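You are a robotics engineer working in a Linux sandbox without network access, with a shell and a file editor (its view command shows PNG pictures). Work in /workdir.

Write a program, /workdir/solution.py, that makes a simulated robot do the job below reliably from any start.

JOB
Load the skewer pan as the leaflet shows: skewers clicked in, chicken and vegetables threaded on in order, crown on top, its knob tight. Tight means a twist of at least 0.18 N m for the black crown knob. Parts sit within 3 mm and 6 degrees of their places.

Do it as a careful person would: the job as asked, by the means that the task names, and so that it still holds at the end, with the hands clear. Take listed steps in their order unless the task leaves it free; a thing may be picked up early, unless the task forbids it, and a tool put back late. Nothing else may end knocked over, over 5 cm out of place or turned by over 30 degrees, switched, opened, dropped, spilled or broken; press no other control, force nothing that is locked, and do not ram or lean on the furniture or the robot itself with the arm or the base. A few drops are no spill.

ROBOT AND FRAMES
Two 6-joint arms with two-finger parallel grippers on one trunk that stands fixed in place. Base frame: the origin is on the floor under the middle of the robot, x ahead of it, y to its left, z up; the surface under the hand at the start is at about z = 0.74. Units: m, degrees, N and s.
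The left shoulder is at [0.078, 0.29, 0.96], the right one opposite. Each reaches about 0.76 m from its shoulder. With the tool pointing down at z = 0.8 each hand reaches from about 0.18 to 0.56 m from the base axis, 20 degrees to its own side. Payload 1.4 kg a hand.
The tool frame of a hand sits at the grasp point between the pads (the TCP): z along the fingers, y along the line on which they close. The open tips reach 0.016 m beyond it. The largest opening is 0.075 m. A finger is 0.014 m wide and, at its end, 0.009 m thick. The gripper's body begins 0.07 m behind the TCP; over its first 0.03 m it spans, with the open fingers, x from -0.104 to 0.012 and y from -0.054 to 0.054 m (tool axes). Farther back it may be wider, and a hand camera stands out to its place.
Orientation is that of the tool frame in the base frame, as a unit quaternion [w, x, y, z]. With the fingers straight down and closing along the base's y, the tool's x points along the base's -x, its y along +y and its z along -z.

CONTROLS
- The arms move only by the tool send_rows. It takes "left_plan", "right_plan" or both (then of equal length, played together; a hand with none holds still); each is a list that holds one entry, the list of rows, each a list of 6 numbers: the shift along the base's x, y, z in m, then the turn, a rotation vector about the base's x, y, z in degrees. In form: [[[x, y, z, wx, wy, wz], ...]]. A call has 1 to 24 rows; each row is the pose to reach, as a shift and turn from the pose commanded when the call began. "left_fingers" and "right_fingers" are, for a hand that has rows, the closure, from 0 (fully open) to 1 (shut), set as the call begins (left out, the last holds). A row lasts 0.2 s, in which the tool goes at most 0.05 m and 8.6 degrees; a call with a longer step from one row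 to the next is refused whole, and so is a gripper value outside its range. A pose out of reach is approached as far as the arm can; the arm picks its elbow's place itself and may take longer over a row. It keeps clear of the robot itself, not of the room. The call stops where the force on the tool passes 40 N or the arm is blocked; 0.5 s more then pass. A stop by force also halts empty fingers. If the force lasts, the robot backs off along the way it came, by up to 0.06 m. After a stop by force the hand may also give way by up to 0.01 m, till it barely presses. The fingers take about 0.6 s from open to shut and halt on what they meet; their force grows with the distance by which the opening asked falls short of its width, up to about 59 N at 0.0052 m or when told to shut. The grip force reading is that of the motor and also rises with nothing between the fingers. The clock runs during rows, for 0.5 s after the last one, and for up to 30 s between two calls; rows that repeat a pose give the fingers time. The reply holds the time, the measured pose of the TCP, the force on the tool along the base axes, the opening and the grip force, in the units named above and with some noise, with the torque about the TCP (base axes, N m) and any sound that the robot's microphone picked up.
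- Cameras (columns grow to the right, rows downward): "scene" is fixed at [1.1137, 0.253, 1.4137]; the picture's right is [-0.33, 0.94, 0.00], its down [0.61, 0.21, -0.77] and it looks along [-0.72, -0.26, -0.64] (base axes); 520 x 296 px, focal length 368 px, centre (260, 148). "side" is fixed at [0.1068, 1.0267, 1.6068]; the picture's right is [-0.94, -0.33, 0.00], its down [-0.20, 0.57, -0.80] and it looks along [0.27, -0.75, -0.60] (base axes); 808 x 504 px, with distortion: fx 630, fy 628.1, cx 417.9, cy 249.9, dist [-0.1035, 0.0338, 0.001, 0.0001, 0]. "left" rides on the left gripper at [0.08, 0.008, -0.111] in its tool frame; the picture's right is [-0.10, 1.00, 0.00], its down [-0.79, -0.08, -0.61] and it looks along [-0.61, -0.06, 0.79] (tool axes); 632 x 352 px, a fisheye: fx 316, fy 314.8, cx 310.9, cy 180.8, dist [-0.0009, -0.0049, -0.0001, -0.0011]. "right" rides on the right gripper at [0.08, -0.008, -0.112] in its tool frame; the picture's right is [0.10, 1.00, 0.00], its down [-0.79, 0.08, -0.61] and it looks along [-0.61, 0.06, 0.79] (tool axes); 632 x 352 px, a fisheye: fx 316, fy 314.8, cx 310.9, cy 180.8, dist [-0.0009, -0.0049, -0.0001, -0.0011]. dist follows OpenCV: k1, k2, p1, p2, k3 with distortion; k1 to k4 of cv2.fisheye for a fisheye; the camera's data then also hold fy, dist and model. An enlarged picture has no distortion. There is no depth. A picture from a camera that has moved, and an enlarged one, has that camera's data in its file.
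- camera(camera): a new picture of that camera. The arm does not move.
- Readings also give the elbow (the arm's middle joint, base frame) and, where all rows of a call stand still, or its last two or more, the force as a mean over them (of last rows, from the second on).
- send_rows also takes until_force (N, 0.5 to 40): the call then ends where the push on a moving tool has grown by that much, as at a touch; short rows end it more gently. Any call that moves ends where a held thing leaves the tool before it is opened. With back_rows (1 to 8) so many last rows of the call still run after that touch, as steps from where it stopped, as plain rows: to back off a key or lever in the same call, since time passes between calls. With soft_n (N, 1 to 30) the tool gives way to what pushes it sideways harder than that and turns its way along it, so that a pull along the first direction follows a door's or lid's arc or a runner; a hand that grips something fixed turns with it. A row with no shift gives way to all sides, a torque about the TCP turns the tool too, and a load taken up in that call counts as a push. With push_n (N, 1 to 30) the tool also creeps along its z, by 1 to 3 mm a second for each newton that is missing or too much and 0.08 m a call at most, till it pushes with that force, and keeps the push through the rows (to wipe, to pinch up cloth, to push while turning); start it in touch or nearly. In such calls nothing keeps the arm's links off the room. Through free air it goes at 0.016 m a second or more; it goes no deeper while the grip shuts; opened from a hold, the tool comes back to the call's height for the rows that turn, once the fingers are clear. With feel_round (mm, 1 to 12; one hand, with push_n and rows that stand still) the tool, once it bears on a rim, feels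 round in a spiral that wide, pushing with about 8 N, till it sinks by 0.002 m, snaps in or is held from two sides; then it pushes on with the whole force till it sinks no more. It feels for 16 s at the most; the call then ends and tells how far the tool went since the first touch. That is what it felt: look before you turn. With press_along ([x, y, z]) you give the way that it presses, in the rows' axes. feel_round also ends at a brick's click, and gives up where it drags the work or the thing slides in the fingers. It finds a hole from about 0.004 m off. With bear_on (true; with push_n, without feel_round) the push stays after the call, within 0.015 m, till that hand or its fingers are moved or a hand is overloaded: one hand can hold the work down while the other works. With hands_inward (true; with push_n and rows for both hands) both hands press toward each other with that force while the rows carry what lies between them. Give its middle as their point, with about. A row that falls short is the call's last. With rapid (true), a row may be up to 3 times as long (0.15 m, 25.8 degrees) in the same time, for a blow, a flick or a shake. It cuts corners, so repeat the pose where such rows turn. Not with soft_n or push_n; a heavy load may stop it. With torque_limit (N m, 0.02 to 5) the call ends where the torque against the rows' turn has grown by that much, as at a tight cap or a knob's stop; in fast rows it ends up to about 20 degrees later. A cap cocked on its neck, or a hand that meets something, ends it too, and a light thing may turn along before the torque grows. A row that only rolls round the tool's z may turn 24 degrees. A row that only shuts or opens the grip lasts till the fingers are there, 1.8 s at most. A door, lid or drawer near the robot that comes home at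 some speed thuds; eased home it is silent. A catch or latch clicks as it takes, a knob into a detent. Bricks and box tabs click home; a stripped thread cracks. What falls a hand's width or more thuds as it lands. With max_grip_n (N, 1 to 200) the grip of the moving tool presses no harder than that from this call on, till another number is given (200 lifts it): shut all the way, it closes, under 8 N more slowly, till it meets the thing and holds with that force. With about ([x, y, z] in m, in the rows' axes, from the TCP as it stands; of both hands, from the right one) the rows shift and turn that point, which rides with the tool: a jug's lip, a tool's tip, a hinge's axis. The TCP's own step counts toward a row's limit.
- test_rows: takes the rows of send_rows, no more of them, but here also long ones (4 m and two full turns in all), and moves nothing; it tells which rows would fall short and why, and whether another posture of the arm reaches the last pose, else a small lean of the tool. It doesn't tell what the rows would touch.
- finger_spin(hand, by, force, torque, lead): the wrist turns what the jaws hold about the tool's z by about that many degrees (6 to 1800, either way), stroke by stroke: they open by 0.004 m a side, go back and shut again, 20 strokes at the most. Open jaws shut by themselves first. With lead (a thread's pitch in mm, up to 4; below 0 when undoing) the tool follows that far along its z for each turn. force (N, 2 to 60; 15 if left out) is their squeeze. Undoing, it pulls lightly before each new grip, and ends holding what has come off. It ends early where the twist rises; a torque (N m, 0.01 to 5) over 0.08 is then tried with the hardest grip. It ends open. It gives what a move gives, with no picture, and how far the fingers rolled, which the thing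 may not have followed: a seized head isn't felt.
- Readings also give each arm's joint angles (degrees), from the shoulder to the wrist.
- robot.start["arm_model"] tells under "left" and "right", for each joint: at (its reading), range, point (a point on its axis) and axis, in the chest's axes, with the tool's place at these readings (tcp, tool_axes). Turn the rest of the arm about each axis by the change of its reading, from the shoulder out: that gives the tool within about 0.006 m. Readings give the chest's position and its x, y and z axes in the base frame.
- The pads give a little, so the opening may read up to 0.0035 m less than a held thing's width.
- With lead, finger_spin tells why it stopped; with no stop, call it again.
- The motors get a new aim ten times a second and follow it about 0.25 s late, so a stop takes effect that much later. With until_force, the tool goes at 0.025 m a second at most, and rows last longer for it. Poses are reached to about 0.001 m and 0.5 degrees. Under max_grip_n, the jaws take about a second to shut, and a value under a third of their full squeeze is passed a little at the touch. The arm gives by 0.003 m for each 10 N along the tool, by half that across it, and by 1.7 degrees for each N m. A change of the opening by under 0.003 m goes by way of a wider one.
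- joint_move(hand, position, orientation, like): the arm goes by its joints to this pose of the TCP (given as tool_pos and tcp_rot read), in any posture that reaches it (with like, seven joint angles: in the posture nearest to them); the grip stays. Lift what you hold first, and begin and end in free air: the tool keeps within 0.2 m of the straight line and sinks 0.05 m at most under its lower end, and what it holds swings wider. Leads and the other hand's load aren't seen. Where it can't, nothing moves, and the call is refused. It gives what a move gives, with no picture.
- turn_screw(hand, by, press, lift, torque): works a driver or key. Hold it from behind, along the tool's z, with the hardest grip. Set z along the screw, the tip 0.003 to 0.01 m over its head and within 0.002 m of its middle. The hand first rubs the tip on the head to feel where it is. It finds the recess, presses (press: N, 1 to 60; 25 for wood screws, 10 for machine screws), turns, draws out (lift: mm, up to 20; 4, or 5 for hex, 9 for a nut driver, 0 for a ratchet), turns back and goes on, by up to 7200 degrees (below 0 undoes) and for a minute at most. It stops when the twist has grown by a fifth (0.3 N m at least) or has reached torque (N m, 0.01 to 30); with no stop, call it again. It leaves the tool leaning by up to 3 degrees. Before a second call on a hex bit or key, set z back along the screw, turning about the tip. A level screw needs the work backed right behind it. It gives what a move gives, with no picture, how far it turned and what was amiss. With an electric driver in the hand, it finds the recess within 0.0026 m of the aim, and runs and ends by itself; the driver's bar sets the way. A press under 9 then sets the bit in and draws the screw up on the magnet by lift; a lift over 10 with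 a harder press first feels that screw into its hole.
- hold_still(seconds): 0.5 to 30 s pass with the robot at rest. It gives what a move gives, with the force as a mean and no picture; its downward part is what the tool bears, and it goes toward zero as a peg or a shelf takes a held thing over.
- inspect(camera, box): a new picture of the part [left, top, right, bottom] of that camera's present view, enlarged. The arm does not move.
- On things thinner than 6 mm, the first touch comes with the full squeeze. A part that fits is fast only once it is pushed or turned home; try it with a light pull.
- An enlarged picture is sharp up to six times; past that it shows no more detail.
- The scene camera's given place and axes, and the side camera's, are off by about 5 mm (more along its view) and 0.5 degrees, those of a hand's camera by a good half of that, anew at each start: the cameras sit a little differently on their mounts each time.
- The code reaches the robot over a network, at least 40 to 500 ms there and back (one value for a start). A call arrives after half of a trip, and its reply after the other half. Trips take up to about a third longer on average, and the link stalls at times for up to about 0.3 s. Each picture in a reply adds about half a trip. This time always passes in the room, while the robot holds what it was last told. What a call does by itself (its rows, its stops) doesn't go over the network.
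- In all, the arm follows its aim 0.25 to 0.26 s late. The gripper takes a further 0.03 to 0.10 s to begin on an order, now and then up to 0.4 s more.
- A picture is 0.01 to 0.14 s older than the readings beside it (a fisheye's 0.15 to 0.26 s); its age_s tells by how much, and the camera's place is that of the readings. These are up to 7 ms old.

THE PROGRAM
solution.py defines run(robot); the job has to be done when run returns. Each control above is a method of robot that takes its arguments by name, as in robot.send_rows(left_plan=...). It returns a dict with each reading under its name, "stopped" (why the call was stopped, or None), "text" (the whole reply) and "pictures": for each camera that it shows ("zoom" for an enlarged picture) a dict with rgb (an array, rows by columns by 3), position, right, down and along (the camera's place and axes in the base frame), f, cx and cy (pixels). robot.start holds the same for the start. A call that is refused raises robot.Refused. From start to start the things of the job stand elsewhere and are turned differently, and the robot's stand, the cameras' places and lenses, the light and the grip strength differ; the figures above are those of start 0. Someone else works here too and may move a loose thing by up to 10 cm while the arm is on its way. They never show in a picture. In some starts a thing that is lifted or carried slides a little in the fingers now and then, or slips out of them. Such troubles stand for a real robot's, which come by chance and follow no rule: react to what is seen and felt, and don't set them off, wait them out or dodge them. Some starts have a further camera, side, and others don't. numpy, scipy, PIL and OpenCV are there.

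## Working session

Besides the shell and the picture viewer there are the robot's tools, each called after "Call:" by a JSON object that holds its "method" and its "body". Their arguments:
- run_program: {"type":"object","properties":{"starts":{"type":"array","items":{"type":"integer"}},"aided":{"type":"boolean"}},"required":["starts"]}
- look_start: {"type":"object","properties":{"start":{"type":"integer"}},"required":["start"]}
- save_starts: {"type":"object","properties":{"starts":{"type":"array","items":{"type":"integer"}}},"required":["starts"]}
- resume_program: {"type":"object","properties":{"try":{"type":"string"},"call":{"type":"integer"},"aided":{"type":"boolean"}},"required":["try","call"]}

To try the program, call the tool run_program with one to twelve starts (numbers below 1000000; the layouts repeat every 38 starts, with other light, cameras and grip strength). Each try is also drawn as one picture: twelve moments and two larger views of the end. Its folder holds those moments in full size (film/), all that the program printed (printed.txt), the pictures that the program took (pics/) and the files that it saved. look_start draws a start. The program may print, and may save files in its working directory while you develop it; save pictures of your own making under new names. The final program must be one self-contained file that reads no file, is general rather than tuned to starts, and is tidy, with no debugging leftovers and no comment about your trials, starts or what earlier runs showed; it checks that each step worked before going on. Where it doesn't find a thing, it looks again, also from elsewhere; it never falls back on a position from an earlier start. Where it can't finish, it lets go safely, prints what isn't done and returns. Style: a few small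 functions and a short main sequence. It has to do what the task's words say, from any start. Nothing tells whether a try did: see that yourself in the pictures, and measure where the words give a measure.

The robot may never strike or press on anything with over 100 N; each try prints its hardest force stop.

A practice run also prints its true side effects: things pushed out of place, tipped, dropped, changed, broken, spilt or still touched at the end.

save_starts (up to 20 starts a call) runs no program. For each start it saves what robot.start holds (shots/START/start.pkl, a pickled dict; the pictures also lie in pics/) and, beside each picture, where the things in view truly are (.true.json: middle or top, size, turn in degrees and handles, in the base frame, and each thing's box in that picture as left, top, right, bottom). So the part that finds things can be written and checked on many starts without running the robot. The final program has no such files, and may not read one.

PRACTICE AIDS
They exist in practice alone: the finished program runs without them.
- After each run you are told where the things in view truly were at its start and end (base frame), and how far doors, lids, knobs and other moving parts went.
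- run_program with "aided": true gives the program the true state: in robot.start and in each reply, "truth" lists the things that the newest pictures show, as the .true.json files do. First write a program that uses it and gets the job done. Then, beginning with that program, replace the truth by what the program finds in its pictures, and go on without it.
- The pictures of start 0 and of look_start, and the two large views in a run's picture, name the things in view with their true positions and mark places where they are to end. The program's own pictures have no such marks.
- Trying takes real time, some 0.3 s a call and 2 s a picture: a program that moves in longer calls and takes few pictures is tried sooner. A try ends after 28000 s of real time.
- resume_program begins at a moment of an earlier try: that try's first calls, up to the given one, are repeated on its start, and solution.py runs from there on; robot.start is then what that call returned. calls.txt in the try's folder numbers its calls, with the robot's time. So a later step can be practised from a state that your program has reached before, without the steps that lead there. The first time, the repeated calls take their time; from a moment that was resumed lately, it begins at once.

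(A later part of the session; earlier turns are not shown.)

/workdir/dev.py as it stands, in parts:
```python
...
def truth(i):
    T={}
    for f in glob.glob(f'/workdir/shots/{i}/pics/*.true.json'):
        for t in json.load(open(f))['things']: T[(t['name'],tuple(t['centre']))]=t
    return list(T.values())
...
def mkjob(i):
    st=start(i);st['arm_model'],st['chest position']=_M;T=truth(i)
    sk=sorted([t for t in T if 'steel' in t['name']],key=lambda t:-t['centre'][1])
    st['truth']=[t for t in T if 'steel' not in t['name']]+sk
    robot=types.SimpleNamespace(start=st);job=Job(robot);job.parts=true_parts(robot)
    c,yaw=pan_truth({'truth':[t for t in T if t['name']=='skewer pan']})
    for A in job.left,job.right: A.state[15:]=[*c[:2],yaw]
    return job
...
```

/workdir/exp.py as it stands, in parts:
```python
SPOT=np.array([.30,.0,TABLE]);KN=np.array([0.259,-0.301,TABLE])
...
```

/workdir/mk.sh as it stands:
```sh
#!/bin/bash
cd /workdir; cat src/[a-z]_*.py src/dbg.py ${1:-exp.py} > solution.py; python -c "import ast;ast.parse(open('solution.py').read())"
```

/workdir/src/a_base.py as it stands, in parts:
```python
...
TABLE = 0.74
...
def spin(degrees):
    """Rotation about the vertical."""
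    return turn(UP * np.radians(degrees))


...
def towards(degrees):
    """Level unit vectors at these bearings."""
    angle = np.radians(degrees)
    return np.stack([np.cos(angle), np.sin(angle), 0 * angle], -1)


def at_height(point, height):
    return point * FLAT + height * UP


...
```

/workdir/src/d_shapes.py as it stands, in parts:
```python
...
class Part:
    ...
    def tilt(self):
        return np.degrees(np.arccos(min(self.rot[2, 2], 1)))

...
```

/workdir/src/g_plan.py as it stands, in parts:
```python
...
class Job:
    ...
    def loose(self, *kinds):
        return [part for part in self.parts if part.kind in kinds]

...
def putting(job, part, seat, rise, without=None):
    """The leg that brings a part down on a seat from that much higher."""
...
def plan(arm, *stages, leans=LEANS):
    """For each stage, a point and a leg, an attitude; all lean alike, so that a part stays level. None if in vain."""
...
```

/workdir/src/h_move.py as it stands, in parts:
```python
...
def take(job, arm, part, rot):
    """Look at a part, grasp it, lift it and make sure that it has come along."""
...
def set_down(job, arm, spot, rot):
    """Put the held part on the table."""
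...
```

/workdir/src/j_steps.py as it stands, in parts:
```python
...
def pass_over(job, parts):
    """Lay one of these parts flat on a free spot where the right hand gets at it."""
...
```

```bash
cd /workdir; cat src/d_shapes.py src/e_find.py
```

```text
# ---------------------------------------------------------------- shapes of the parts

ORIGIN = np.zeros(3)
RIM, SOCKET_TOP, SHOULDER, STUD_TOP = 0.020, 0.0295, 0.135, 0.163
SOCKETS = 0.062 * towards(np.array([-30.0, 90.0, 210.0]))
SPIGOT, COLLAR, SKEWER, CONE = 0.019, 0.003, 0.128, 0.012
BLOCK_TOP, PIECE, HUB, KNOB = 0.029, 0.022, 0.018, 0.022
BLOCK_HOLES = np.array([[0, -0.045, 0], [0, 0, 0], [0, 0.045, 0]])
# Radius of the cut face, largest radius, and height of the rounding between them.
FOOD = {"squash": (0.0181, 0.024, 0.007), "courgette": (0.0205, 0.022, 0.0013),
        "chicken": (0.0165, 0.019, 0.005), "carrot": (0.0155, 0.017, 0.0013)}


def shifted(edges, by):
    return edges + [by, ORIGIN]


def in_sight(edges, eye, columns):
    """The edge samples that none of the upright cylinders (centre of the top, radius, height) covers."""
    for top, radius, height in columns:
        rays = eye - edges[:, 0]
        share = np.sum((top - edges[:, 0]) * rays * FLAT, 1) / length(rays * FLAT) ** 2
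        low, high = ((top[2] - depth - edges[:, 0, 2]) / np.maximum(rays[:, 2], 1e-6) for depth in (height, 0))
        nearest = edges[:, 0] + np.clip(share, np.maximum(low, 0), high)[:, None] * rays
        edges = edges[(high < 1e-6) | (length((nearest - top) * FLAT) > radius)]
    return edges


def shaft_shape(eye, low=COLLAR):
    return np.vstack([flanks(eye, ORIGIN, [(0.003, low + 0.008), (0.003, SKEWER - CONE)], int((0.125 - low) / 0.007)),
                      flanks(eye, ORIGIN, [(0.003, SKEWER - CONE), (0.0005, SKEWER)], 4)])


def skewer_shape(eye):
    """A skewer, from the underside of its collar."""
    collar = in_sight(ring(UP * COLLAR, 0.011, 30), eye, [(UP * SKEWER, 0.0035, SKEWER)])
    return np.vstack([collar, shaft_shape(eye)])


def pan_shape(eye, stacks):
    """The pan with its handle along x; stacks tells for each socket how many pieces it holds, -1 if no skewer."""
    parts = [ring(UP * RIM, 0.1, 60, 15, 345), ring(UP * SHOULDER, 0.006, 10), ring(UP * STUD_TOP, 0.002, 6),
             flanks(eye, ORIGIN, [(0.006, 0.03), (0.006, SHOULDER)], 12),
             flanks(eye, ORIGIN, [(0.003, SHOULDER + 0.005), (0.003, STUD_TOP - 0.003)], 5)]
    columns = [(UP * SHOULDER, 0.005, SHOULDER)]
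    for socket, count in zip(SOCKETS + UP * SOCKET_TOP, stacks):
        if count < 0:
            parts += [ring(socket, 0.01, 24), ring(socket, 0.0045, 8)]
        elif count == 0:
            parts.append(shifted(skewer_shape(eye - socket), socket))
        else:
            parts.append(shifted(shaft_shape(eye - socket, COLLAR + PIECE * count), socket))
            columns.append((socket + UP * (COLLAR + PIECE * count), 0.025, PIECE * count))
    return in_sight(np.vstack(parts), eye, columns)


def block_shape(eye):
    corners = np.array([[1, 1, 0], [-1, 1, 0], [-1, -1, 0], [1, -1, 0]]) * [0.025, 0.065, 0] + UP * BLOCK_TOP
    return np.vstack([line(corners[k - 1], corners[k], 20 - 12 * (k % 2)) for k in range(4)])


def crown_shape(eye):
    """The crown with its eyelets where the pan has its sockets."""
    parts = [ring(UP * HUB, 0.0125, 24), ring(UP * HUB, 0.0036, 8)]
    for eyelet in SOCKETS:
        out, level = unit(eyelet), UP * 0.004
        parts += [ring(eyelet + level, 0.009, 12, bearing(out) - 130, bearing(out) + 130), ring(eyelet + level, 0.004, 8)]
        parts += [line(0.016 * out + side, 0.052 * out + side, 6) for side in level + [[1], [-1]] * np.cross(UP, out) * 0.006]
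    return in_sight(np.vstack(parts), eye, [(UP * HUB, 0.0125, HUB)])


def knob_shape(eye):
    """The knob with one of its six lobes along x."""
    angles = np.arange(-2.5, 360, 7.5)
    outline = towards(angles) * (0.0158 + 0.0011 * np.cos(np.radians(6 * angles)))[:, None]
    top = np.vstack([line(first, last, 1) for first, last in zip(outline, outline[1:])])
    under = top[np.abs((angles[1:] - bearing(eye) + 180) % 360 - 180) < 70]
    neck = in_sight(ring(ORIGIN, 0.008, 8, bearing(eye) - 80, bearing(eye) + 80), eye, [(UP * KNOB, 0.017, 0.01)])
    return np.vstack([shifted(top, UP * KNOB), shifted(under, UP * (KNOB - 0.01)), neck])


def face_shape(eye, kind):
    """The exact edges of a piece of food: its hole, and its cut face if that is round."""
    bore = ring(UP * (PIECE - 0.0018), 0.0037, 12, bearing(eye) + 70, bearing(eye) + 290)
    return np.vstack([ring(UP * PIECE, 0.0055, 16), bore] + [ring(UP * PIECE, FOOD[kind][0], 30)] * (kind != "chicken"))


def food_shape(eye, kind):
    face, belly, rounding = FOOD[kind]
    profile = np.array([[face, PIECE], [belly, PIECE - rounding], [belly, rounding], [face, 0]])
    out, sight = towards(np.arange(0, 360, 12.0)), unit(eye - UP * PIECE / 2)
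    normals = unit(out * sight[2] - np.outer(out @ sight, UP))
    radius, height = profile[np.argmax(np.c_[length(normals * FLAT), normals[:, 2]] @ profile.T, 1)].T
    outline = np.stack([out * radius[:, None] + np.outer(height, UP), unit(np.cross(normals, sight))], 1)
    return np.vstack([outline, flanks(eye, ORIGIN, profile[1:3], 3), ring(UP * PIECE, 0.0042, 8),
                      ring(UP * PIECE, face, 12, bearing(eye) - 90, bearing(eye) + 90)])


class Part:
    """A loose part: its kind, the middle of its underside and its axes."""

    def __init__(self, kind, pos, rot=np.eye(3)):
        self.kind, self.pos, self.rot = kind, pos, rot

    def shape(self, eye):
        if self.kind in FOOD:
            return food_shape(eye, self.kind)
        return {"skewer": skewer_shape, "block": block_shape, "crown": crown_shape, "knob": knob_shape}[self.kind](eye)

    def size(self):
        """Radius and height of what the fingers take hold of."""
        if self.kind in FOOD:
            return FOOD[self.kind][1], PIECE
        return {"skewer": (0.003, SKEWER), "crown": (0.0125, HUB), "knob": (0.016, KNOB)}[self.kind]

    def tilt(self):
        return np.degrees(np.arccos(min(self.rot[2, 2], 1)))

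    def columns(self):
        """Upright cylinders (centre of the top, radius) that enclose it."""
        if self.kind == "block":
            return [(self.pos + self.rot @ hole + UP * BLOCK_TOP, 0.033) for hole in BLOCK_HOLES]
        radius, height = self.size()
        columns = [(self.pos + self.rot[:, 2] * height, max(radius, 0.006))]
        return columns + [(self.pos + UP * 0.004, 0.071)] * (self.kind == "crown")


# ---------------------------------------------------------------- measuring

def sight_pan(arm, view, stacks, doubt=0.0005):
    """Correct the arm's calibration and the pan's place by a view; tells whether the pan was seen where expected."""
    q = arm.links() - arm.state[:6] - arm.skew

    def place(x):
        pos, axes = arm.camera(x[:18], q + x[18:])
        rot = view.axes @ axes.T
        return view.pos + rot @ (np.r_[x[15:17], TABLE] - pos), rot @ spin(x[17])

    cov = np.diag(np.square([0] * 15 + [doubt, doubt, 400 * doubt] + [0.1] * 6))
    cov[:18, :18] += arm.cov
    x, cov, support = fit(view, lambda eye: pan_shape(eye, stacks), place, np.r_[arm.state, np.zeros(6)], cov)
    trace("pan", view, lambda eye: pan_shape(eye, stacks), *place(x), support)
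    if support > 0.33:
        arm.state, arm.skew, arm.cov = x[:18], x[18:], cov[:18, :18]
        view.pos, view.axes = arm.camera(arm.state, q + x[18:])
    return support > 0.33


def locate(view, shape, pos, rot, spread, detail=0.00025):
    """Position, axes and support of a shape near a guess; spread gives the doubt in m and in degrees."""
    def place(x):
        return pos + x[:3], turn(np.radians(x[3:])) @ rot

    x, _, support = fit(view, shape, place, np.zeros(6), np.diag(np.square(spread)), detail)
    return (*place(x), support)


def measure(view, part, shift, tilt):
    """Bring a part's pose up to date, given how far it may be off in m and in degrees; tells whether it was seen."""
    spread = [shift, shift, min(shift, 0.005), tilt, tilt, 0.01]
    if part.kind in FOOD:
        tilts = [np.eye(3)] + [turn(0.4 * towards(angle)) for angle in range(0, 360, 60) if tilt > 10]
        fits = [locate(view, part.shape, part.pos, rot @ part.rot, spread, 0.0008) for rot in tilts]
        pos, rot, support = max(fits, key=lambda found: found[2] - 0.05 * (found is not fits[0]))
        trace(part.kind, view, part.shape, pos, rot, support)
        close = locate(view, lambda eye: face_shape(eye, part.kind), pos, rot, [0.0012] * 3 + [3, 3, 0.01])
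        trace("face", view, lambda eye: face_shape(eye, part.kind), *close)
        if close[2] > 0.4:
            pos, rot = close[:2]
    else:
        spread[5] = 0.01 if part.kind == "skewer" else 3 + tilt
        pos, rot, support = locate(view, part.shape, part.pos, part.rot, spread)
        trace(part.kind, view, part.shape, pos, rot, support)
    if support > 0.35:
        part.pos, part.rot = pos, rot
    return support > 0.35


def measure_held(arm, view):
    """Measure how the part sits in the fingers, and leave it out of the view."""
    (pos, rot), held = arm.pose(), arm.held
    part = Part(held.kind, pos + rot @ held.pos, rot @ held.rot)
    if not (measure(view, part, 0.0015, 2) or measure(view, part, 0.005, 12)):
        raise Trouble("the %s is not seen in the fingers" % held.kind)
    held.pos, held.rot = (part.pos - pos) @ rot, rot.T @ part.rot
    radius, height = part.size()
    bodies = [(0.011, 0, COLLAR), (radius, -SPIGOT, SKEWER)] if held.kind == "skewer" else [(radius, 0, height)]
    for radius, low, high in bodies:
        corners = np.vstack([ring(UP * z, radius + 0.001, 12)[:, 0] for z in (low, high)])
        view.hide(corners @ part.rot.T + part.pos)


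def viewpoint(arm, point, rot, height, above=14):
    """The pose at that height from which the camera sees the point that many degrees above its picture's middle."""
    lens, sight = rot @ arm.mount[0], rot @ turn([0, np.radians(above - 37.6), 0]) @ UP
    return at_height(point - lens + sight * (height + lens[2] - point[2]) / min(sight[2], -0.3), height), rot
```

```bash
cd /workdir; cat src/g_plan.py src/h_move.py src/j_steps.py
```

```text
# ---------------------------------------------------------------- planning

BEAM = (0.155, 0.79, 0.87)
LEANS = (10, 15, 20, 5, 25, 0, 30, 35, -10, 40, 45, -20, 50)


class Job:
    """The arms and what is known of the table."""

    def __init__(self, robot):
        self.right, self.left = Arm(robot, "right"), Arm(robot, "left")
        self.parts, self.stacks = [], [-1, -1, -1]

    def pan(self):
        return np.r_[self.right.state[15:17], TABLE], spin(self.right.state[17])

    def socket(self, index):
        pos, rot = self.pan()
        return pos + rot @ SOCKETS[index] + UP * SOCKET_TOP

    def loose(self, *kinds):
        return [part for part in self.parts if part.kind in kinds]

    def columns(self, without=None):
        """Rows of x, y, top and radius: upright cylinders that enclose everything but the one part or stack."""
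        pos, rot = self.pan()
        columns = [(pos + UP * RIM, 0.1), (pos + UP * STUD_TOP, 0.006)]
        columns += [(pos + rot @ [reach, 0, RIM], 0.019) for reach in (0.11, 0.13, 0.15)]
        columns += [(arm.base + UP * 1.05, 0.06) for arm in (self.left, self.right)]
        for index, count in enumerate(self.stacks):
            columns.append((self.socket(index) + UP * SKEWER * (count >= 0), 0.006))
            if count > 0 and index != without:
                columns.append((self.socket(index) + UP * (COLLAR + PIECE * count), 0.025))
        columns += [column for part in self.parts if part is not without for column in part.columns()]
        return np.array([[*top, radius] for top, radius in columns])


@lru_cache
def hand_points(gap):
    """Points on the fingers, the body, the motor and the camera, in the tool frame."""
    points = []
    for z in np.linspace(-0.06, 0.016, 9):
        width = np.interp(z, [-0.052, -0.04, -0.02, 0, 0.016], [0.1, 0.07, 0.04, 0.02, 0.007])
        for y in gap / 2, gap / 2 + np.interp(z, [-0.06, 0, 0.016], [0.026, 0.011, 0.007]):
            points += [(x, side * y, z) for x in np.linspace(-width, 0.007, int(width / 0.009) + 2) for side in (-1, 1)]
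    body = np.mgrid[-0.104:0.01:15j, -0.042:0.042:11j, -0.087:-0.067:2j].reshape(3, -1).T
    motor = [ring(np.array([-0.044, 0, z]), 0.032, 12)[:, 0] for z in (-0.11, -0.14, -0.17)]
    stalk = line([-0.01, 0, -0.114], [0.08, 0, -0.114], 11)[:, 0]
    camera = np.mgrid[0.074:0.104:4j, -0.022:0.022:6j, -0.138:-0.106:2j].reshape(3, -1).T
    return np.vstack([points, body, *motor, stalk, camera])


def clearance(pos, rot, gap, columns):
    """How far the hand stays from the cylinders, from the robot's beam and, but for the fingertips, from the table."""
    local = hand_points(gap)
    x, y, z = (local @ rot.T + pos).T
    near = columns[length(columns[:, :2] - pos[:2]) < 0.19 + columns[:, 3]].T[..., None]
    gaps = [np.maximum(np.hypot(x - near[0], y - near[1]) - near[3], z - near[2]).ravel(),
            np.max([x - BEAM[0], BEAM[1] - z, z - BEAM[2]], 0), z[local[:, 2] < -0.03] - TABLE - 0.008]
    return np.concatenate(gaps).min()


def grasp_point(part, rot):
    """Where the TCP takes hold of a part; of a skewer so far down that the camera still sees its foot."""
    depth = np.interp(np.degrees(np.arcsin(-rot[2, 0])), [20, 30, 40], [0.053, 0.06, 0.075])
    height = {"skewer": SKEWER - depth, "crown": 0.016, "knob": 0.017}.get(part.kind, 0.0135)
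    return part.pos + part.rot[:, 2] * height - 0.008 * rot[:, 2]


def opening_for(part):
    return min(2 * part.size()[0] + 0.024, OPENING)


def approach(arm, part, rot):
    """The poses on the way to a part: to look at it, above it, and at it."""
    grasp, top = grasp_point(part, rot), part.pos[2] + part.size()[1]
    return [viewpoint(arm, part.pos + UP * 0.02, rot, top + 0.06, 18), (at_height(grasp, top + 0.03), rot), (grasp, rot)]


def taking(job, arm, part):
    """A leg is a function that gives for an attitude the poses to reach and the room that they leave."""
    def leg(rot):
        poses = approach(arm, part, rot)
        return poses, min(clearance(*pose, opening_for(part), columns) for pose in poses[::2])

    columns = job.columns(without=part)
    return leg


def putting(job, part, seat, rise, without=None):
    """The leg that brings a part down on a seat from that much higher."""
    def leg(rot):
        pos = grasp_point(Part(part.kind, seat), rot)
        return [(pos + UP * rise, rot), (pos, rot)], clearance(pos, rot, opening_for(part) - 0.008, columns)

    columns = job.columns(without)
    return leg


def best_heading(arm, point, lean, leg):
    """Of the attitudes with this lean in which a leg is within reach, the roomiest; and its rating."""
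    rated = []
    for swerve in range(-105, 106, 15):
        rot = attitude(bearing(point - arm.base) + swerve, lean)
        poses, room = leg(rot)
        rated.append((min(room, 0.015) - 0.00003 * abs(swerve), swerve, rot, poses))
    for rating, _, rot, poses in sorted(rated, reverse=True):
        if rating > 0 and all(arm.solve(*pose, arm.middle) is not None for pose in poses):
            return rot, rating
    return None, 0.0


def plan(arm, *stages, leans=LEANS):
    """For each stage, a point and a leg, an attitude; all lean alike, so that a part stays level. None if in vain."""
    best, attitudes = 0.001, None
    for lean in leans:
        found = []
        for point, leg in stages:
            if best < 0.011 and all(rating > best for _, rating in found):
                found.append(best_heading(arm, point, lean, leg))
        if found and min(rating for _, rating in found) > best:
            best, attitudes = min(rating for _, rating in found) + 0.002, [rot for rot, _ in found]
    return attitudes


# ---------------------------------------------------------------- handling

SQUEEZE = {"skewer": 200, "crown": 40, "knob": 30}


def raised(arm, pos, rot, height):
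    """Joint angles high above a pose, clear of the robot and leaning more if the reach requires it."""
    out = (pos - arm.base) * FLAT
    pos = at_height(arm.base + unit(out) * max(length(out), 0.25), max(height, pos[2]))
    for more in range(0, 70, 4):
        lean = turn(np.cross(unit(out), UP) * np.radians(more))
        q = arm.solve(pos - unit(out) * 0.0004 * more, lean @ rot, arm.middle)
        if q is not None:
            return q
    raise Trouble("the %s arm does not reach over %s" % (arm.side, np.round(pos, 2)))


def travel(arm, pos, rot):
    """Go to a pose over the top of everything on the table."""
    height = 1.0 if arm.held and arm.held.kind == "skewer" else 0.97
    end = arm.solve(pos, rot, arm.middle, margin=0.0)
    if end is None:
        raise Trouble("the %s arm does not reach %s" % (arm.side, np.round(pos, 2)))
    arm.swing(raised(arm, *arm.pose(), height), raised(arm, pos, rot, height), end)


def park(arm):
    outward = np.sign(arm.base[1]) * (50 if arm.side == "left" else 20)
    pos = arm.base + 0.28 * towards(outward) + UP
    if length(arm.pose()[0] - pos) > 0.03:
        travel(arm, pos, attitude(outward, 0))


def take(job, arm, part, rot):
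    """Look at a part, grasp it, lift it and make sure that it has come along."""
    park(job.left if arm is job.right else job.right)
    arm.opening = opening_for(part)
    travel(arm, *approach(arm, part, rot)[0])
    if not measure(arm.look(part.pos + UP * 0.02, 0.055), part, 0.007, 15 if part.kind in FOOD else 1):
        raise Trouble("the %s is not where it was" % part.kind)
    arm.go(*approach(arm, part, rot)[1])
    for _ in range(3):
        arm.go(grasp_point(part, rot), rot, step=0.025)
        if not measure(arm.look(part.pos + UP * 0.015, 0.045), part, 0.003, 2):
            raise Trouble("the %s is not between the fingers" % part.kind)
        trace_arm(arm, "grasp", grasp_point(part, rot), rot)
        if length(arm.pose()[0] - grasp_point(part, rot)) < 0.004:
            break
    arm.grip(0, max_grip_n=SQUEEZE.get(part.kind, 20))
    if not -0.008 < arm.gap - 2 * part.size()[0] < 0.005 or arm.gap < 0.002:
        arm.grip(opening_for(part))
        raise Trouble("the fingers have missed the %s" % part.kind)
    pos, axes = arm.pose()
    middle = (grasp_point(part, axes) - pos) @ axes
    arm.held = Part(part.kind, (part.pos - pos) @ axes - middle * [0, 1, 0], axes.T @ part.rot)
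    job.parts.remove(part)
    arm.go(pos + UP * 0.035, rot, step=0.012)
    trace_arm(arm, "lifted")


def holding(arm, pos, rot):
    """The pose of the tool that gives the held part this position with the tool turned so."""
    return pos - rot @ arm.held.pos, rot


def upright(job, arm, rot):
    """The nearest attitude in which the held part stands upright, the crown with its eyelets over the skewers."""
    rot = turn(np.cross(rot @ arm.held.rot[:, 2], UP)) @ rot
    twist = bearing(job.pan()[1][:, 0]) - bearing(rot @ arm.held.rot[:, 0])
    return spin((twist + 60) % 120 - 60) @ rot if arm.held.kind == "crown" else rot


def offset(arm, seat):
    pos, rot = arm.pose()
    return pos + rot @ arm.held.pos - seat


def check(job, arm, close=True):
    """See the held part and the pan in one picture."""
    view = arm.look(offset(arm, -UP * 0.005), 0.07 if arm.held.kind == "crown" else 0.05) if close else arm.look()
    measure_held(arm, view)
    if not sight_pan(arm, view, job.stacks, 0.0003 if close else 0.002) and not close:
        raise Trouble("the pan is not where it was")


def slip_on(job, seat, rot, entry, depth, tolerance):
    """Line the held part up over seat() and lower it; it meets its counterpart at entry, and is in after depth.

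    Returns the attitude of the tool.
    """
    arm = job.right
    travel(arm, *holding(arm, seat() + UP * (entry + 0.03), rot))
    check(job, arm, close=False)
    for _ in range(5):
        for count, height in enumerate([0.014] + [0.007] * 4):
            rot = upright(job, arm, rot)
            arm.go(*holding(arm, seat() + UP * (entry + height), rot), step=0.012)
            check(job, arm)
            trace_hold(arm, seat() + UP * entry)
            if count and length(offset(arm, seat()) * FLAT) < tolerance:
                break
        arm.go(*holding(arm, seat() + UP * (entry - depth), rot), step=0.004, free=False)
        check(job, arm)
        trace_hold(arm, seat() + UP * entry)
        if offset(arm, seat())[2] < entry - depth / 2 and length(offset(arm, seat()) * FLAT) < 0.0035:
            return rot
        arm.go(*holding(arm, offset(arm, -UP * (depth + 0.012)), rot), step=0.012)
    raise Trouble("the %s does not go on" % arm.held.kind)


def press(arm, seat, rot, force):
    arm.follow(arm.straight(*holding(arm, seat, rot))[-1:] * 2, push=force, free=False)


def let_go(arm):
    """Ease off and open the fingers where they are."""
    arm.follow([arm.links()], free=False)
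    arm.grip(min(arm.gap + 0.016, OPENING))
    arm.held = None


def rise(arm, height):
    pos, rot = arm.pose()
    arm.go(at_height(pos, height), rot, step=0.025)


def set_down(job, arm, spot, rot):
    """Put the held part on the table."""
    held = arm.held
    sag = held.size()[0] * length((rot @ held.rot[:, 2]) * FLAT)
    travel(arm, *holding(arm, spot + UP * 0.05, rot))
    arm.go(*holding(arm, spot + UP * (0.002 + sag), rot), step=0.015, free=False)
    part = Part(held.kind, at_height(offset(arm, ORIGIN), TABLE), spin(bearing(arm.pose()[1] @ held.rot[:, 0])))
    let_go(arm)
    job.parts.append(part)
    rise(arm, TABLE + 0.07)
    return part


# ---------------------------------------------------------------- the steps of the leaflet

LAYERS = [("courgette", "squash", "chicken"), ("chicken", "carrot", "courgette"),
          ("carrot", "courgette", "squash"), ("squash", "chicken", "carrot")]


def fetch(job, kind, seat, rise, without=None):
    """Take a part of this kind in the right hand; returns the attitude in which to bring it to the seat."""
    arm = job.right
    parts = sorted(job.loose(kind), key=lambda part: length(part.pos - arm.base))
    if not parts:
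        raise Trouble("no %s is found" % kind)
    for part in parts:
        stages = (part.pos, taking(job, arm, part)), (seat, putting(job, part, seat, rise, without))
        attitudes = part.tilt() < 8 and plan(arm, *stages, leans=LEANS[:8])
        if attitudes:
            trace_plan(kind, attitudes)
            take(job, arm, part, attitudes[0])
            return attitudes[1]
    pass_over(job, parts)
    return fetch(job, kind, seat, rise, without)


def pass_over(job, parts):
    """Lay one of these parts flat on a free spot where the right hand gets at it."""
    spot = SPOT
    for part in parts:
        for arm in job.left, job.right:
            attitudes = plan(arm, (part.pos, taking(job, arm, part)), (spot, putting(job, part, spot, 0.05, part)))
            if attitudes:
                trace_plan("pass " + arm.side, attitudes)
                take(job, arm, part, attitudes[0])
                return set_down(job, arm, spot, attitudes[1])
    raise Trouble("no %s is within reach" % parts[0].kind)


def click_in(job, index):
    arm, seat = job.right, lambda: job.socket(index)
    rot = fetch(job, "skewer", seat(), 0.05)
    arm.heard = ""
    rot = slip_on(job, seat, rot, SPIGOT, 0.012, 0.0013)
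    for force in 3, 6, 10, 14:
        if "snap" not in arm.heard:
            press(arm, seat(), rot, force)
    if "snap" not in arm.heard:
        raise Trouble("the skewer does not click in")
    let_go(arm)
    job.stacks[index] = 0
    rise(arm, TABLE + 0.18)


def thread(job, index, kind):
    arm, seat = job.right, lambda: job.socket(index) + UP * (COLLAR + PIECE * job.stacks[index])
    entry = SKEWER - COLLAR - PIECE * job.stacks[index]
    rot = fetch(job, kind, seat() + UP * (entry - 0.04), 0.07, index)
    rot = slip_on(job, seat, rot, entry, 0.024, 0.002)
    columns, height = job.columns(index), entry - 0.024
    while height > 0.006 and clearance(*holding(arm, seat() + UP * (height - 0.003), rot), 0.066, columns) > 0.003:
        height -= 0.003
    trace_arm(arm, "drop %.3f" % height)
    arm.go(*holding(arm, seat() + UP * height, rot), step=0.012, free=False)
    let_go(arm)
    piece = Part(kind, seat())
    seen = measure(arm.look(seat() + UP * 0.015, 0.045), piece, 0.003, 2)
    trace_arm(arm, "seated %s %s" % (seen, (piece.pos - seat()) * 1000))
    job.stacks[index] += 1
    rise(arm, TABLE + 0.185)


def put_crown(job):
    arm, seat = job.right, lambda: job.pan()[0] + UP * SHOULDER
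    crown = job.loose("crown")[0]
    first, last = taking(job, arm, crown), putting(job, crown, seat(), 0.06)

    def turned(rot):
        twist = bearing(job.pan()[1][:, 0]) - bearing(crown.rot[:, 0])
        swerve = bearing(-rot[:, 0]) + twist - bearing(seat() - arm.base)
        return spin(twist - 120 * round(swerve / 120)) @ rot

    def leg(rot):
        (poses, room), (more, space) = first(rot), last(turned(rot))
        return poses + more, min(room, space)

    attitudes = plan(arm, (crown.pos, leg))
    trace_plan("crown", [attitudes[0], turned(attitudes[0])])
    rot = turned(attitudes[0])
    take(job, arm, crown, attitudes[0])
    rot = slip_on(job, seat, rot, STUD_TOP - SHOULDER, 0.016, 0.0012)
    press(arm, seat(), rot, 2)
    check(job, arm)
    trace_hold(arm, seat())
    let_go(arm)
    rise(arm, TABLE + 0.2)
```

```bash
cd /workdir; cat src/dbg.py exp.py dev.py mont.py
```

```text
# ---- dev only
import pickle,os
np.set_printoptions(suppress=True,linewidth=220,precision=1,floatmode='fixed')
_N=[0]
def overlay(view,shape,pos,rot,im=None,col=(0,255,0)):
    sc=2 if view.fisheye is not None else 1
    if im is None:
        im=cv2.resize(view.rgb[:,:,::-1],None,fx=sc,fy=sc,interpolation=cv2.INTER_CUBIC)
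        m=cv2.resize(view.clear,None,fx=sc,fy=sc,interpolation=cv2.INTER_NEAREST)<.5;im[m]=(im[m]*[1,.75,.75]).astype(np.uint8)
    px=view.pixels(shape((view.pos-pos)@rot)[:,0]@rot.T+pos)
    for u,v in np.clip((px+.5)*sc-.5,-99,1999): cv2.circle(im,(int(u*16),int(v*16)),18,col,-1,cv2.LINE_AA,4)
    return im
def trace(tag,view,shape,pos,rot,support):
    _N[0]+=1;im=overlay(view,shape,pos,rot);cv2.putText(im,'%d %s %.2f'%(_N[0],tag,support),(5,25),0,.8,(0,255,255),2)
    cv2.imwrite(OUT+'t%03d_%s.jpg'%(_N[0],tag),im,[cv2.IMWRITE_JPEG_QUALITY,85])
    print('  [%d]'%_N[0],tag,'%.2f'%support,pos*1000,np.degrees(turn_of(rot)))
OUT=''
def show(A,tag='',p=None,R=None):
    r=A.reply;h=A.side;a,b=A.pose()
    print(tag,'t',r['clock'],*(['err',(a-p)*1000] if p is not None else ['p',a*1000]),*([np.degrees(turn_of(b@R.T))] if R is not None else []),'F',r[h+'_wrist_force'],'gap',A.gap,sounds(r))
def sounds(r): return [l for l in r['text'].split('\n') if l.strip() and not l.startswith(('left_','right_','clock','chest','truth','taken','left joints','right joints')) and 'cx and cy' not in l and 'picture' not in l and 'pics/' not in l]
def things(r,name): return [t for t in r.get('truth',[]) if name in t['name']]
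def pan_truth(r):
    pan=things(r,'pan')[0];y=np.radians(pan['yaw']);return np.array([*(np.array(pan['centre'][:2])-0.0335*np.array([np.cos(y),np.sin(y)])),0.74]),pan['yaw']
LOG=[]
class Spy:
    n=0
    def __init__(s,robot): s.r=robot;s.start=robot.start;s.Refused=robot.Refused;s.last=robot.start;Spy.me=s
    def __getattr__(s,k):
        f=getattr(s.r,k)
        def g(**kw):
            r=f(**kw);Spy.n+=1
            if r.get('truth'): s.last=r
            if sounds(r): print('   SOUND',Spy.n,sounds(r))
            return r
        return g
_look=Arm.look
def _look2(s,*a,**k):
    v=_look(s,*a,**k);v.n=Spy.n;LOG.append(dict(n=Spy.n,zoom=bool(a),side=s.side,pos=v.pos,axes=v.axes,tool=s.pose(),gap=s.gap,q=s.links(),state=s.state.copy(),cov=s.cov.copy(),truth=Spy.me.last.get('truth')))
    pickle.dump(LOG,open(OUT+'views.pkl','wb'));return v
Arm.look=_look2
def trace_arm(A,tag,p=None,R=None): show(A,'  '+tag,p,R)
def trace_hold(A,seat):
    p,r=A.pose();print('  hold t',A.reply['clock'],'off',offset(A,seat)*1000,'tilt',(r@A.held.rot[:,2])[:2]*57.3,'in hand',A.held.pos*1000,'F',A.reply[A.side+'_wrist_force'],'gap',A.gap)
def true_parts(robot):
    """Parts from the start's truth (aided experiments)."""
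    T=robot.start['truth'];out=[]
    for t in T:
        c=np.array(t['centre']);k=t['name'].split()[0]
        if k in FOOD: out.append(Part(k,c-UP*.011))
        if 'crown' in t['name']: out.append(Part('crown',at_height(c-.0133*towards(t['yaw']),TABLE),spin(t['yaw']+30)))
    sk=[np.array(t['centre']) for t in T if 'steel' in t['name']]
    a,b=sorted(sk,key=lambda p:-p[1])[:2];out.append(Part('block',at_height(b,TABLE),spin(bearing(a-b)-90)))
    out+=[Part('skewer',at_height(p,TABLE+BLOCK_TOP)) for p in (a,b,2*b-a)]
    return out
def calib(job,A,robot):
    robot.camera(camera='scene');c,yaw=pan_truth(robot.last)
    A.state[15:]=[*c[:2],yaw];A.cov[15:,15:]=np.diag([.01,.01,3])**2
    rad=bearing(c-A.base)
    for h,l,z in ((0,10,1.0),(-45,0,.97),(-15,30,1.0),(45,0,.97),(15,20,1.08)):
        for more in range(0,40,5):
            p,r=viewpoint(A,c+UP*.03,attitude(rad+h,l+more),z);q=A.solve(p,r,A.middle)
            if q is not None and length((p-A.base)*FLAT)>.17: A.swing(q);ok=sight_pan(A,A.look(),job.stacks);break
    print(ok,A.state[:6],A.state[6:12]*1000,np.degrees(A.state[12:15]),(A.state[15:17]-c[:2])*1000,A.state[17]-yaw)
def lh(r): return (round(np.degrees(np.arcsin(-r[2,0]))),round(bearing(-r[:,0]))) if r is not None else None
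def trace_plan(tag,rots): print('plan',tag,[lh(r) for r in rots])
SPOT=np.array([.30,.0,TABLE]);KN=np.array([0.259,-0.301,TABLE])
def run(robot):
    global SPOT
    robot=Spy(robot);job=Job(robot);A=job.right
    c,_=pan_truth(robot.start);zero=abs(c[0]-.557)<.002
    park(job.left);calib(job,A,robot);job.parts=true_parts(robot)+[Part('knob',KN)]*(not zero)
    if zero:
        park(A);calib(job,job.left,robot);SPOT=np.array([.37,.09,TABLE])
        for k in np.argsort([-length(job.socket(k)-A.base) for k in range(3)]): click_in(job,k)
        for layer in LAYERS[:2]:
            for k in range(3):
                thread(job,k,layer[k])
                robot.camera(camera='scene');print([(t['name'],t['centre'],t['tilt']) for t in robot.last['truth'] if t['centre'][2]>.77],A.friction)
    else:
        for k in range(3): click_in(job,k)
        put_crown(job)
        robot.camera(camera='scene');print(things(robot.last,'crown'))
        knob=job.loose('knob')[0]
        travel(A,*viewpoint(A,KN,attitude(bearing(KN-A.base),0),.9,20));v=A.look(KN,.06)
        knob.pos,knob.rot,s=max((locate(v,knob_shape,KN,spin(a),[.01,.01,.002,.3,.3,5],.0005) for a in range(0,60,10)),key=lambda f:f[2]);trace('knob',v,knob_shape,knob.pos,knob.rot,s)
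        seat=lambda:job.pan()[0]+UP*(SHOULDER+HUB)
        r0,rot=plan(A,(knob.pos,taking(job,A,knob)),(seat(),putting(job,knob,seat(),.04)),leans=[0]);trace_plan('knob',[r0,rot])
        take(job,A,knob,r0)
        travel(A,*holding(A,seat()+UP*.04,rot));check(job,A,False)
        for count,height in enumerate([.024]+[.017]*4):
            rot=upright(job,A,rot);A.go(*holding(A,seat()+UP*height,rot),step=.012);check(job,A);trace_hold(A,seat())
            if count and length(offset(A,seat())*FLAT)<.001: break
        A.go(*holding(A,seat()+UP*.002,rot),step=.004,free=False);check(job,A);trace_hold(A,seat())
        for n in range(5):
            r=robot.finger_spin(hand='right',by=720,force=15,torque=.25,lead=1);A.note(r);A.resume();show(A,'spin')
            A.look(seat(),.04);robot.camera(camera='scene');print(things(robot.last,'knob'),pan_truth(robot.last)[1])
        A.held=None;rise(A,.96)
    park(A)
import pickle,json,glob,sys,os,types
for f in sorted(glob.glob('/workdir/src/[a-z]_*.py'))+['/workdir/src/dbg.py']: exec(compile(open(f).read(),f,'exec'))
from mont import mont
OUT='/workdir/pics/'
np.set_printoptions(suppress=True,linewidth=200,precision=2,floatmode='fixed')
def truth(i):
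    T={}
    for f in glob.glob(f'/workdir/shots/{i}/pics/*.true.json'):
        for t in json.load(open(f))['things']: T[(t['name'],tuple(t['centre']))]=t
    return list(T.values())
def start(i): return pickle.load(open(f'/workdir/shots/{i}/start.pkl','rb'))
def load(f):
    f=f.replace('.png','').replace('.json','')
    d=json.load(open(f+'.json'));d={k:np.array(v) if isinstance(v,list) else v for k,v in d.items()}
    d['rgb']=cv2.imread(f+'.png')[:,:,::-1].copy();return d
_M=pickle.load(open('/workdir/runs/012_start30/cal.pkl','rb'))[4:6]
def mkarm(side,i=0):
    st=start(i);st['arm_model'],st['chest position']=_M
    return Arm(types.SimpleNamespace(start=st),side)
def views(run):
    """Logged views of a run as View objects (needs the calls' pictures in order)."""
    log=pickle.load(open(f'/workdir/runs/{run}/views.pkl','rb'))
    files=[f for f in sorted(glob.glob(f'/workdir/runs/{run}/pics/*.png'),key=lambda f:int(os.path.basename(f).split('_')[0])) if not os.path.basename(f).startswith('000') and 'scene' not in f and 'side' not in f]
    files=files[-len(log):] if len(files)>len(log) else files
    out=[]
    for l,f in zip(log,files):
        v=View(load(f),l['pos'],l['axes']);v.log=l;v.file=f;pos,rot=l['tool']
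        body = np.array([[x, y, z] for x in (-0.06, 0.014) for y in (-0.055, 0.055) for z in (-0.064, -0.1)])
        for corners in finger(1, l['gap']), finger(-1, l['gap']), body: v.hide(corners @ rot.T + pos)
        out.append(v)
    return out
def ortho(v,c,half,n=400):
    g=np.mgrid[half:-half:n*1j,half:-half:n*1j].transpose(1,2,0)
    return sample(v.rgb,v.pixels(c+np.concatenate([g,0*g[...,:1]],-1)))
def mkjob(i):
    st=start(i);st['arm_model'],st['chest position']=_M;T=truth(i)
    sk=sorted([t for t in T if 'steel' in t['name']],key=lambda t:-t['centre'][1])
    st['truth']=[t for t in T if 'steel' not in t['name']]+sk
    robot=types.SimpleNamespace(start=st);job=Job(robot);job.parts=true_parts(robot)
    c,yaw=pan_truth({'truth':[t for t in T if t['name']=='skewer pan']})
    for A in job.left,job.right: A.state[15:]=[*c[:2],yaw]
    return job
def lh(r): return (round(np.degrees(np.arccos(-r[2,2]))*np.sign(-r[2,0]+1e-9)),round(bearing(-r[:,0]))) if r is not None else None
import sys,cv2,numpy as np
def mont(ims,cols,out,scale=1.0,labels=None):
    ims=[cv2.imread(i) if isinstance(i,str) else i for i in ims]
    ims=[cv2.resize(i,None,fx=scale,fy=scale,interpolation=cv2.INTER_AREA if scale<1 else cv2.INTER_CUBIC) for i in ims]
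    h=max(i.shape[0] for i in ims);w=max(i.shape[1] for i in ims)
    rows=-(-len(ims)//cols)
    M=np.zeros((rows*h,cols*w,3),np.uint8)
    for k,i in enumerate(ims):
        i=i.copy()
        if labels: cv2.putText(i,str(labels[k]),(4,16),0,0.5,(0,255,255),1,cv2.LINE_AA)
        M[k//cols*h:k//cols*h+i.shape[0],k%cols*w:k%cols*w+i.shape[1]]=i
    cv2.imwrite(out,M)
if __name__=='__main__':
    fs=sys.argv[4:]
    mont(fs,int(sys.argv[2]),sys.argv[1],float(sys.argv[3]),[f.split('/')[-1][:-4] for f in fs])
```

View /workdir/runs/023_start24/t048_crown.jpg

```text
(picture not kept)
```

View /workdir/start0/pics/000_scene.png

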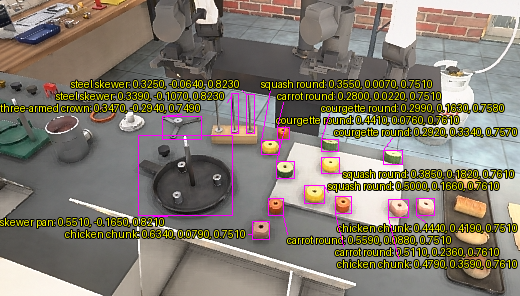

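```bash
cd /workdir; python -c "
from dev import *
for t in truth(24):
    print(t)
" | cut -c1-260; tail -20 runs/023_start24/printed.txt | cut -c1-200
```

```text
{'name': 'skewer pan', 'centre': [0.462, -0.258, 0.821], 'size': [0.263, 0.196, 0.163], 'yaw': -79.0, 'tilt': 0, 'foot_top_z': [0.74, 0.903], 'box': [37, 124, 155, 285]}
{'name': 'squash round', 'centre': [0.423, 0.157, 0.761], 'size': [0.048, 0.05, 0.022], 'yaw': 145.0, 'tilt': 0, 'foot_top_z': [0.75, 0.772], 'box': [334, 113, 378, 155]}
{'name': 'chicken chunk', 'centre': [0.154, 0.129, 0.751], 'size': [0.038, 0.04, 0.022], 'yaw': -54.0, 'tilt': 0, 'foot_top_z': [0.74, 0.762], 'box': [281, -115, 326, -91]}
{'name': 'courgette round', 'centre': [0.609, 0.185, 0.751], 'size': [0.042, 0.044, 0.022], 'yaw': 38.0, 'tilt': 0, 'foot_top_z': [0.74, 0.762], 'box': [360, 221, 391, 249]}
{'name': 'carrot round', 'centre': [0.319, 0.143, 0.761], 'size': [0.032, 0.034, 0.022], 'yaw': -65.0, 'tilt': 0, 'foot_top_z': [0.75, 0.772], 'box': [319, 28, 356, 65]}
{'name': 'courgette round', 'centre': [0.528, 0.29, 0.751], 'size': [0.042, 0.044, 0.022], 'yaw': 30.0, 'tilt': 0, 'foot_top_z': [0.74, 0.762], 'box': [435, 170, 463, 198]}
{'name': 'chicken chunk', 'centre': [0.207, 0.314, 0.751], 'size': [0.038, 0.04, 0.022], 'yaw': 121.0, 'tilt': 0, 'foot_top_z': [0.74, 0.762], 'box': [458, -80, 514, -29]}
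{'name': 'courgette round', 'centre': [0.517, 0.042, 0.751], 'size': [0.042, 0.044, 0.022], 'yaw': 54.0, 'tilt': 0, 'foot_top_z': [0.74, 0.762], 'box': [255, 184, 287, 219]}
{'name': 'squash round', 'centre': [0.31, 0.223, 0.761], 'size': [0.048, 0.05, 0.022], 'yaw': 40.0, 'tilt': 0, 'foot_top_z': [0.75, 0.772], 'box': [389, 7, 440, 59]}
{'name': 'carrot round', 'centre': [0.367, 0.082, 0.761], 'size': [0.032, 0.034, 0.022], 'yaw': -48.0, 'tilt': 0, 'foot_top_z': [0.75, 0.772], 'box': [265, 79, 299, 115]}
{'name': 'chicken chunk', 'centre': [0.235, 0.168, 0.761], 'size': [0.038, 0.04, 0.022], 'yaw': 121.0, 'tilt': 0, 'foot_top_z': [0.75, 0.772], 'box': [333, -58, 381, -17]}
{'name': 'carrot round', 'centre': [0.179, -0.075, 0.751], 'size': [0.032, 0.034, 0.022], 'yaw': 14.0, 'tilt': 0, 'foot_top_z': [0.74, 0.762], 'box': [85, -61, 137, -13]}
{'name': 'squash round', 'centre': [0.567, -0.056, 0.751], 'size': [0.048, 0.05, 0.022], 'yaw': 119.0, 'tilt': 0, 'foot_top_z': [0.74, 0.762]}
{'name': 'three-armed crown', 'centre': [0.238, -0.412, 0.749], 'size': [0.126, 0.111, 0.018], 'yaw': -86.0, 'tilt': 0, 'foot_top_z': [0.74, 0.758], 'box': [-40, 31, 8, 127]}
{'name': 'steel skewer', 'centre': [0.285, -0.108, 0.823], 'size': [0.021, 0.021, 0.147], 'yaw': -82.0, 'tilt': 0, 'foot_top_z': [0.75, 0.897], 'box': [27, 52, 112, 118]}
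{'name': 'steel skewer', 'centre': [0.291, -0.152, 0.823], 'size': [0.021, 0.021, 0.147], 'yaw': -82.0, 'tilt': 0, 'foot_top_z': [0.75, 0.897], 'box': [4, 69, 85, 135]}
  [46] skewer 0.87 [ 413.9 -175.9  776.7] [ -0.1   0.1 -21.4]
  [47] pan 0.95 [ 454.4 -223.3  739.5] [ -0.0   0.0 -79.4]
  hold t 108.0 off [ -0.1   0.3 -11.4] tilt [0.0 0.1] in hand [12.8  1.0 83.3] F [0.2, 0.8, 3.3] gap 0.005
   SOUND 77 ['heard: snap']
plan crown [(10, -74), (10, 22)]
  [48] crown 0.10 [ 240.8 -400.7  741.0] [ -0.1   0.0 -55.8]
Traceback (most recent call last):
  File "solution.py", line 1030, in run
    put_crown(job)
    ~~~~~~~~~^^^^^
  File "solution.py", line 941, in put_crown
    take(job, arm, crown, attitudes[0])
    ~~~~^^^^^^^^^^^^^^^^^^^^^^^^^^^^^^^
  File "solution.py", line 755, in take
    raise Trouble("the %s is not where it was" % part.kind)
<run_path>.Trouble: the crown is not where it was
```

```bash
cd /workdir; python - <<'E'
import re
s=open('src/dbg.py').read()
s=s.replace("at_height(c-.0133*towards(t['yaw']),TABLE),spin(t['yaw']+30)","at_height(c-.0155*towards(t['yaw']+90),TABLE),spin(t['yaw'])")
open('src/dbg.py','w').write(s)
s=open('src/j_steps.py').read()
s=s.replace("""            take(job, arm, part, attitudes[0])
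            return attitudes[1]
    pass_over(job, parts)
""","""            take(job, arm, part, attitudes[0])
            if part.tilt() < 8:
                return attitudes[1]
            set_down(job, arm, SPOT, plan(arm, (SPOT, putting(job, part, SPOT, 0.05, part)), leans=[np.degrees(np.arcsin(-attitudes[0][2, 0]))])[0])
            break
    else:
        pass_over(job, parts)
""")
open('src/j_steps.py','w').write(s)
E
python -c "
from dev import *
j=mkjob(24);print([(p.kind,p.pos*1000) for p in j.loose('crown')])"; ./mk.sh
```

```text
[('crown', array([ 222.54, -413.08,  740.00]))]
```

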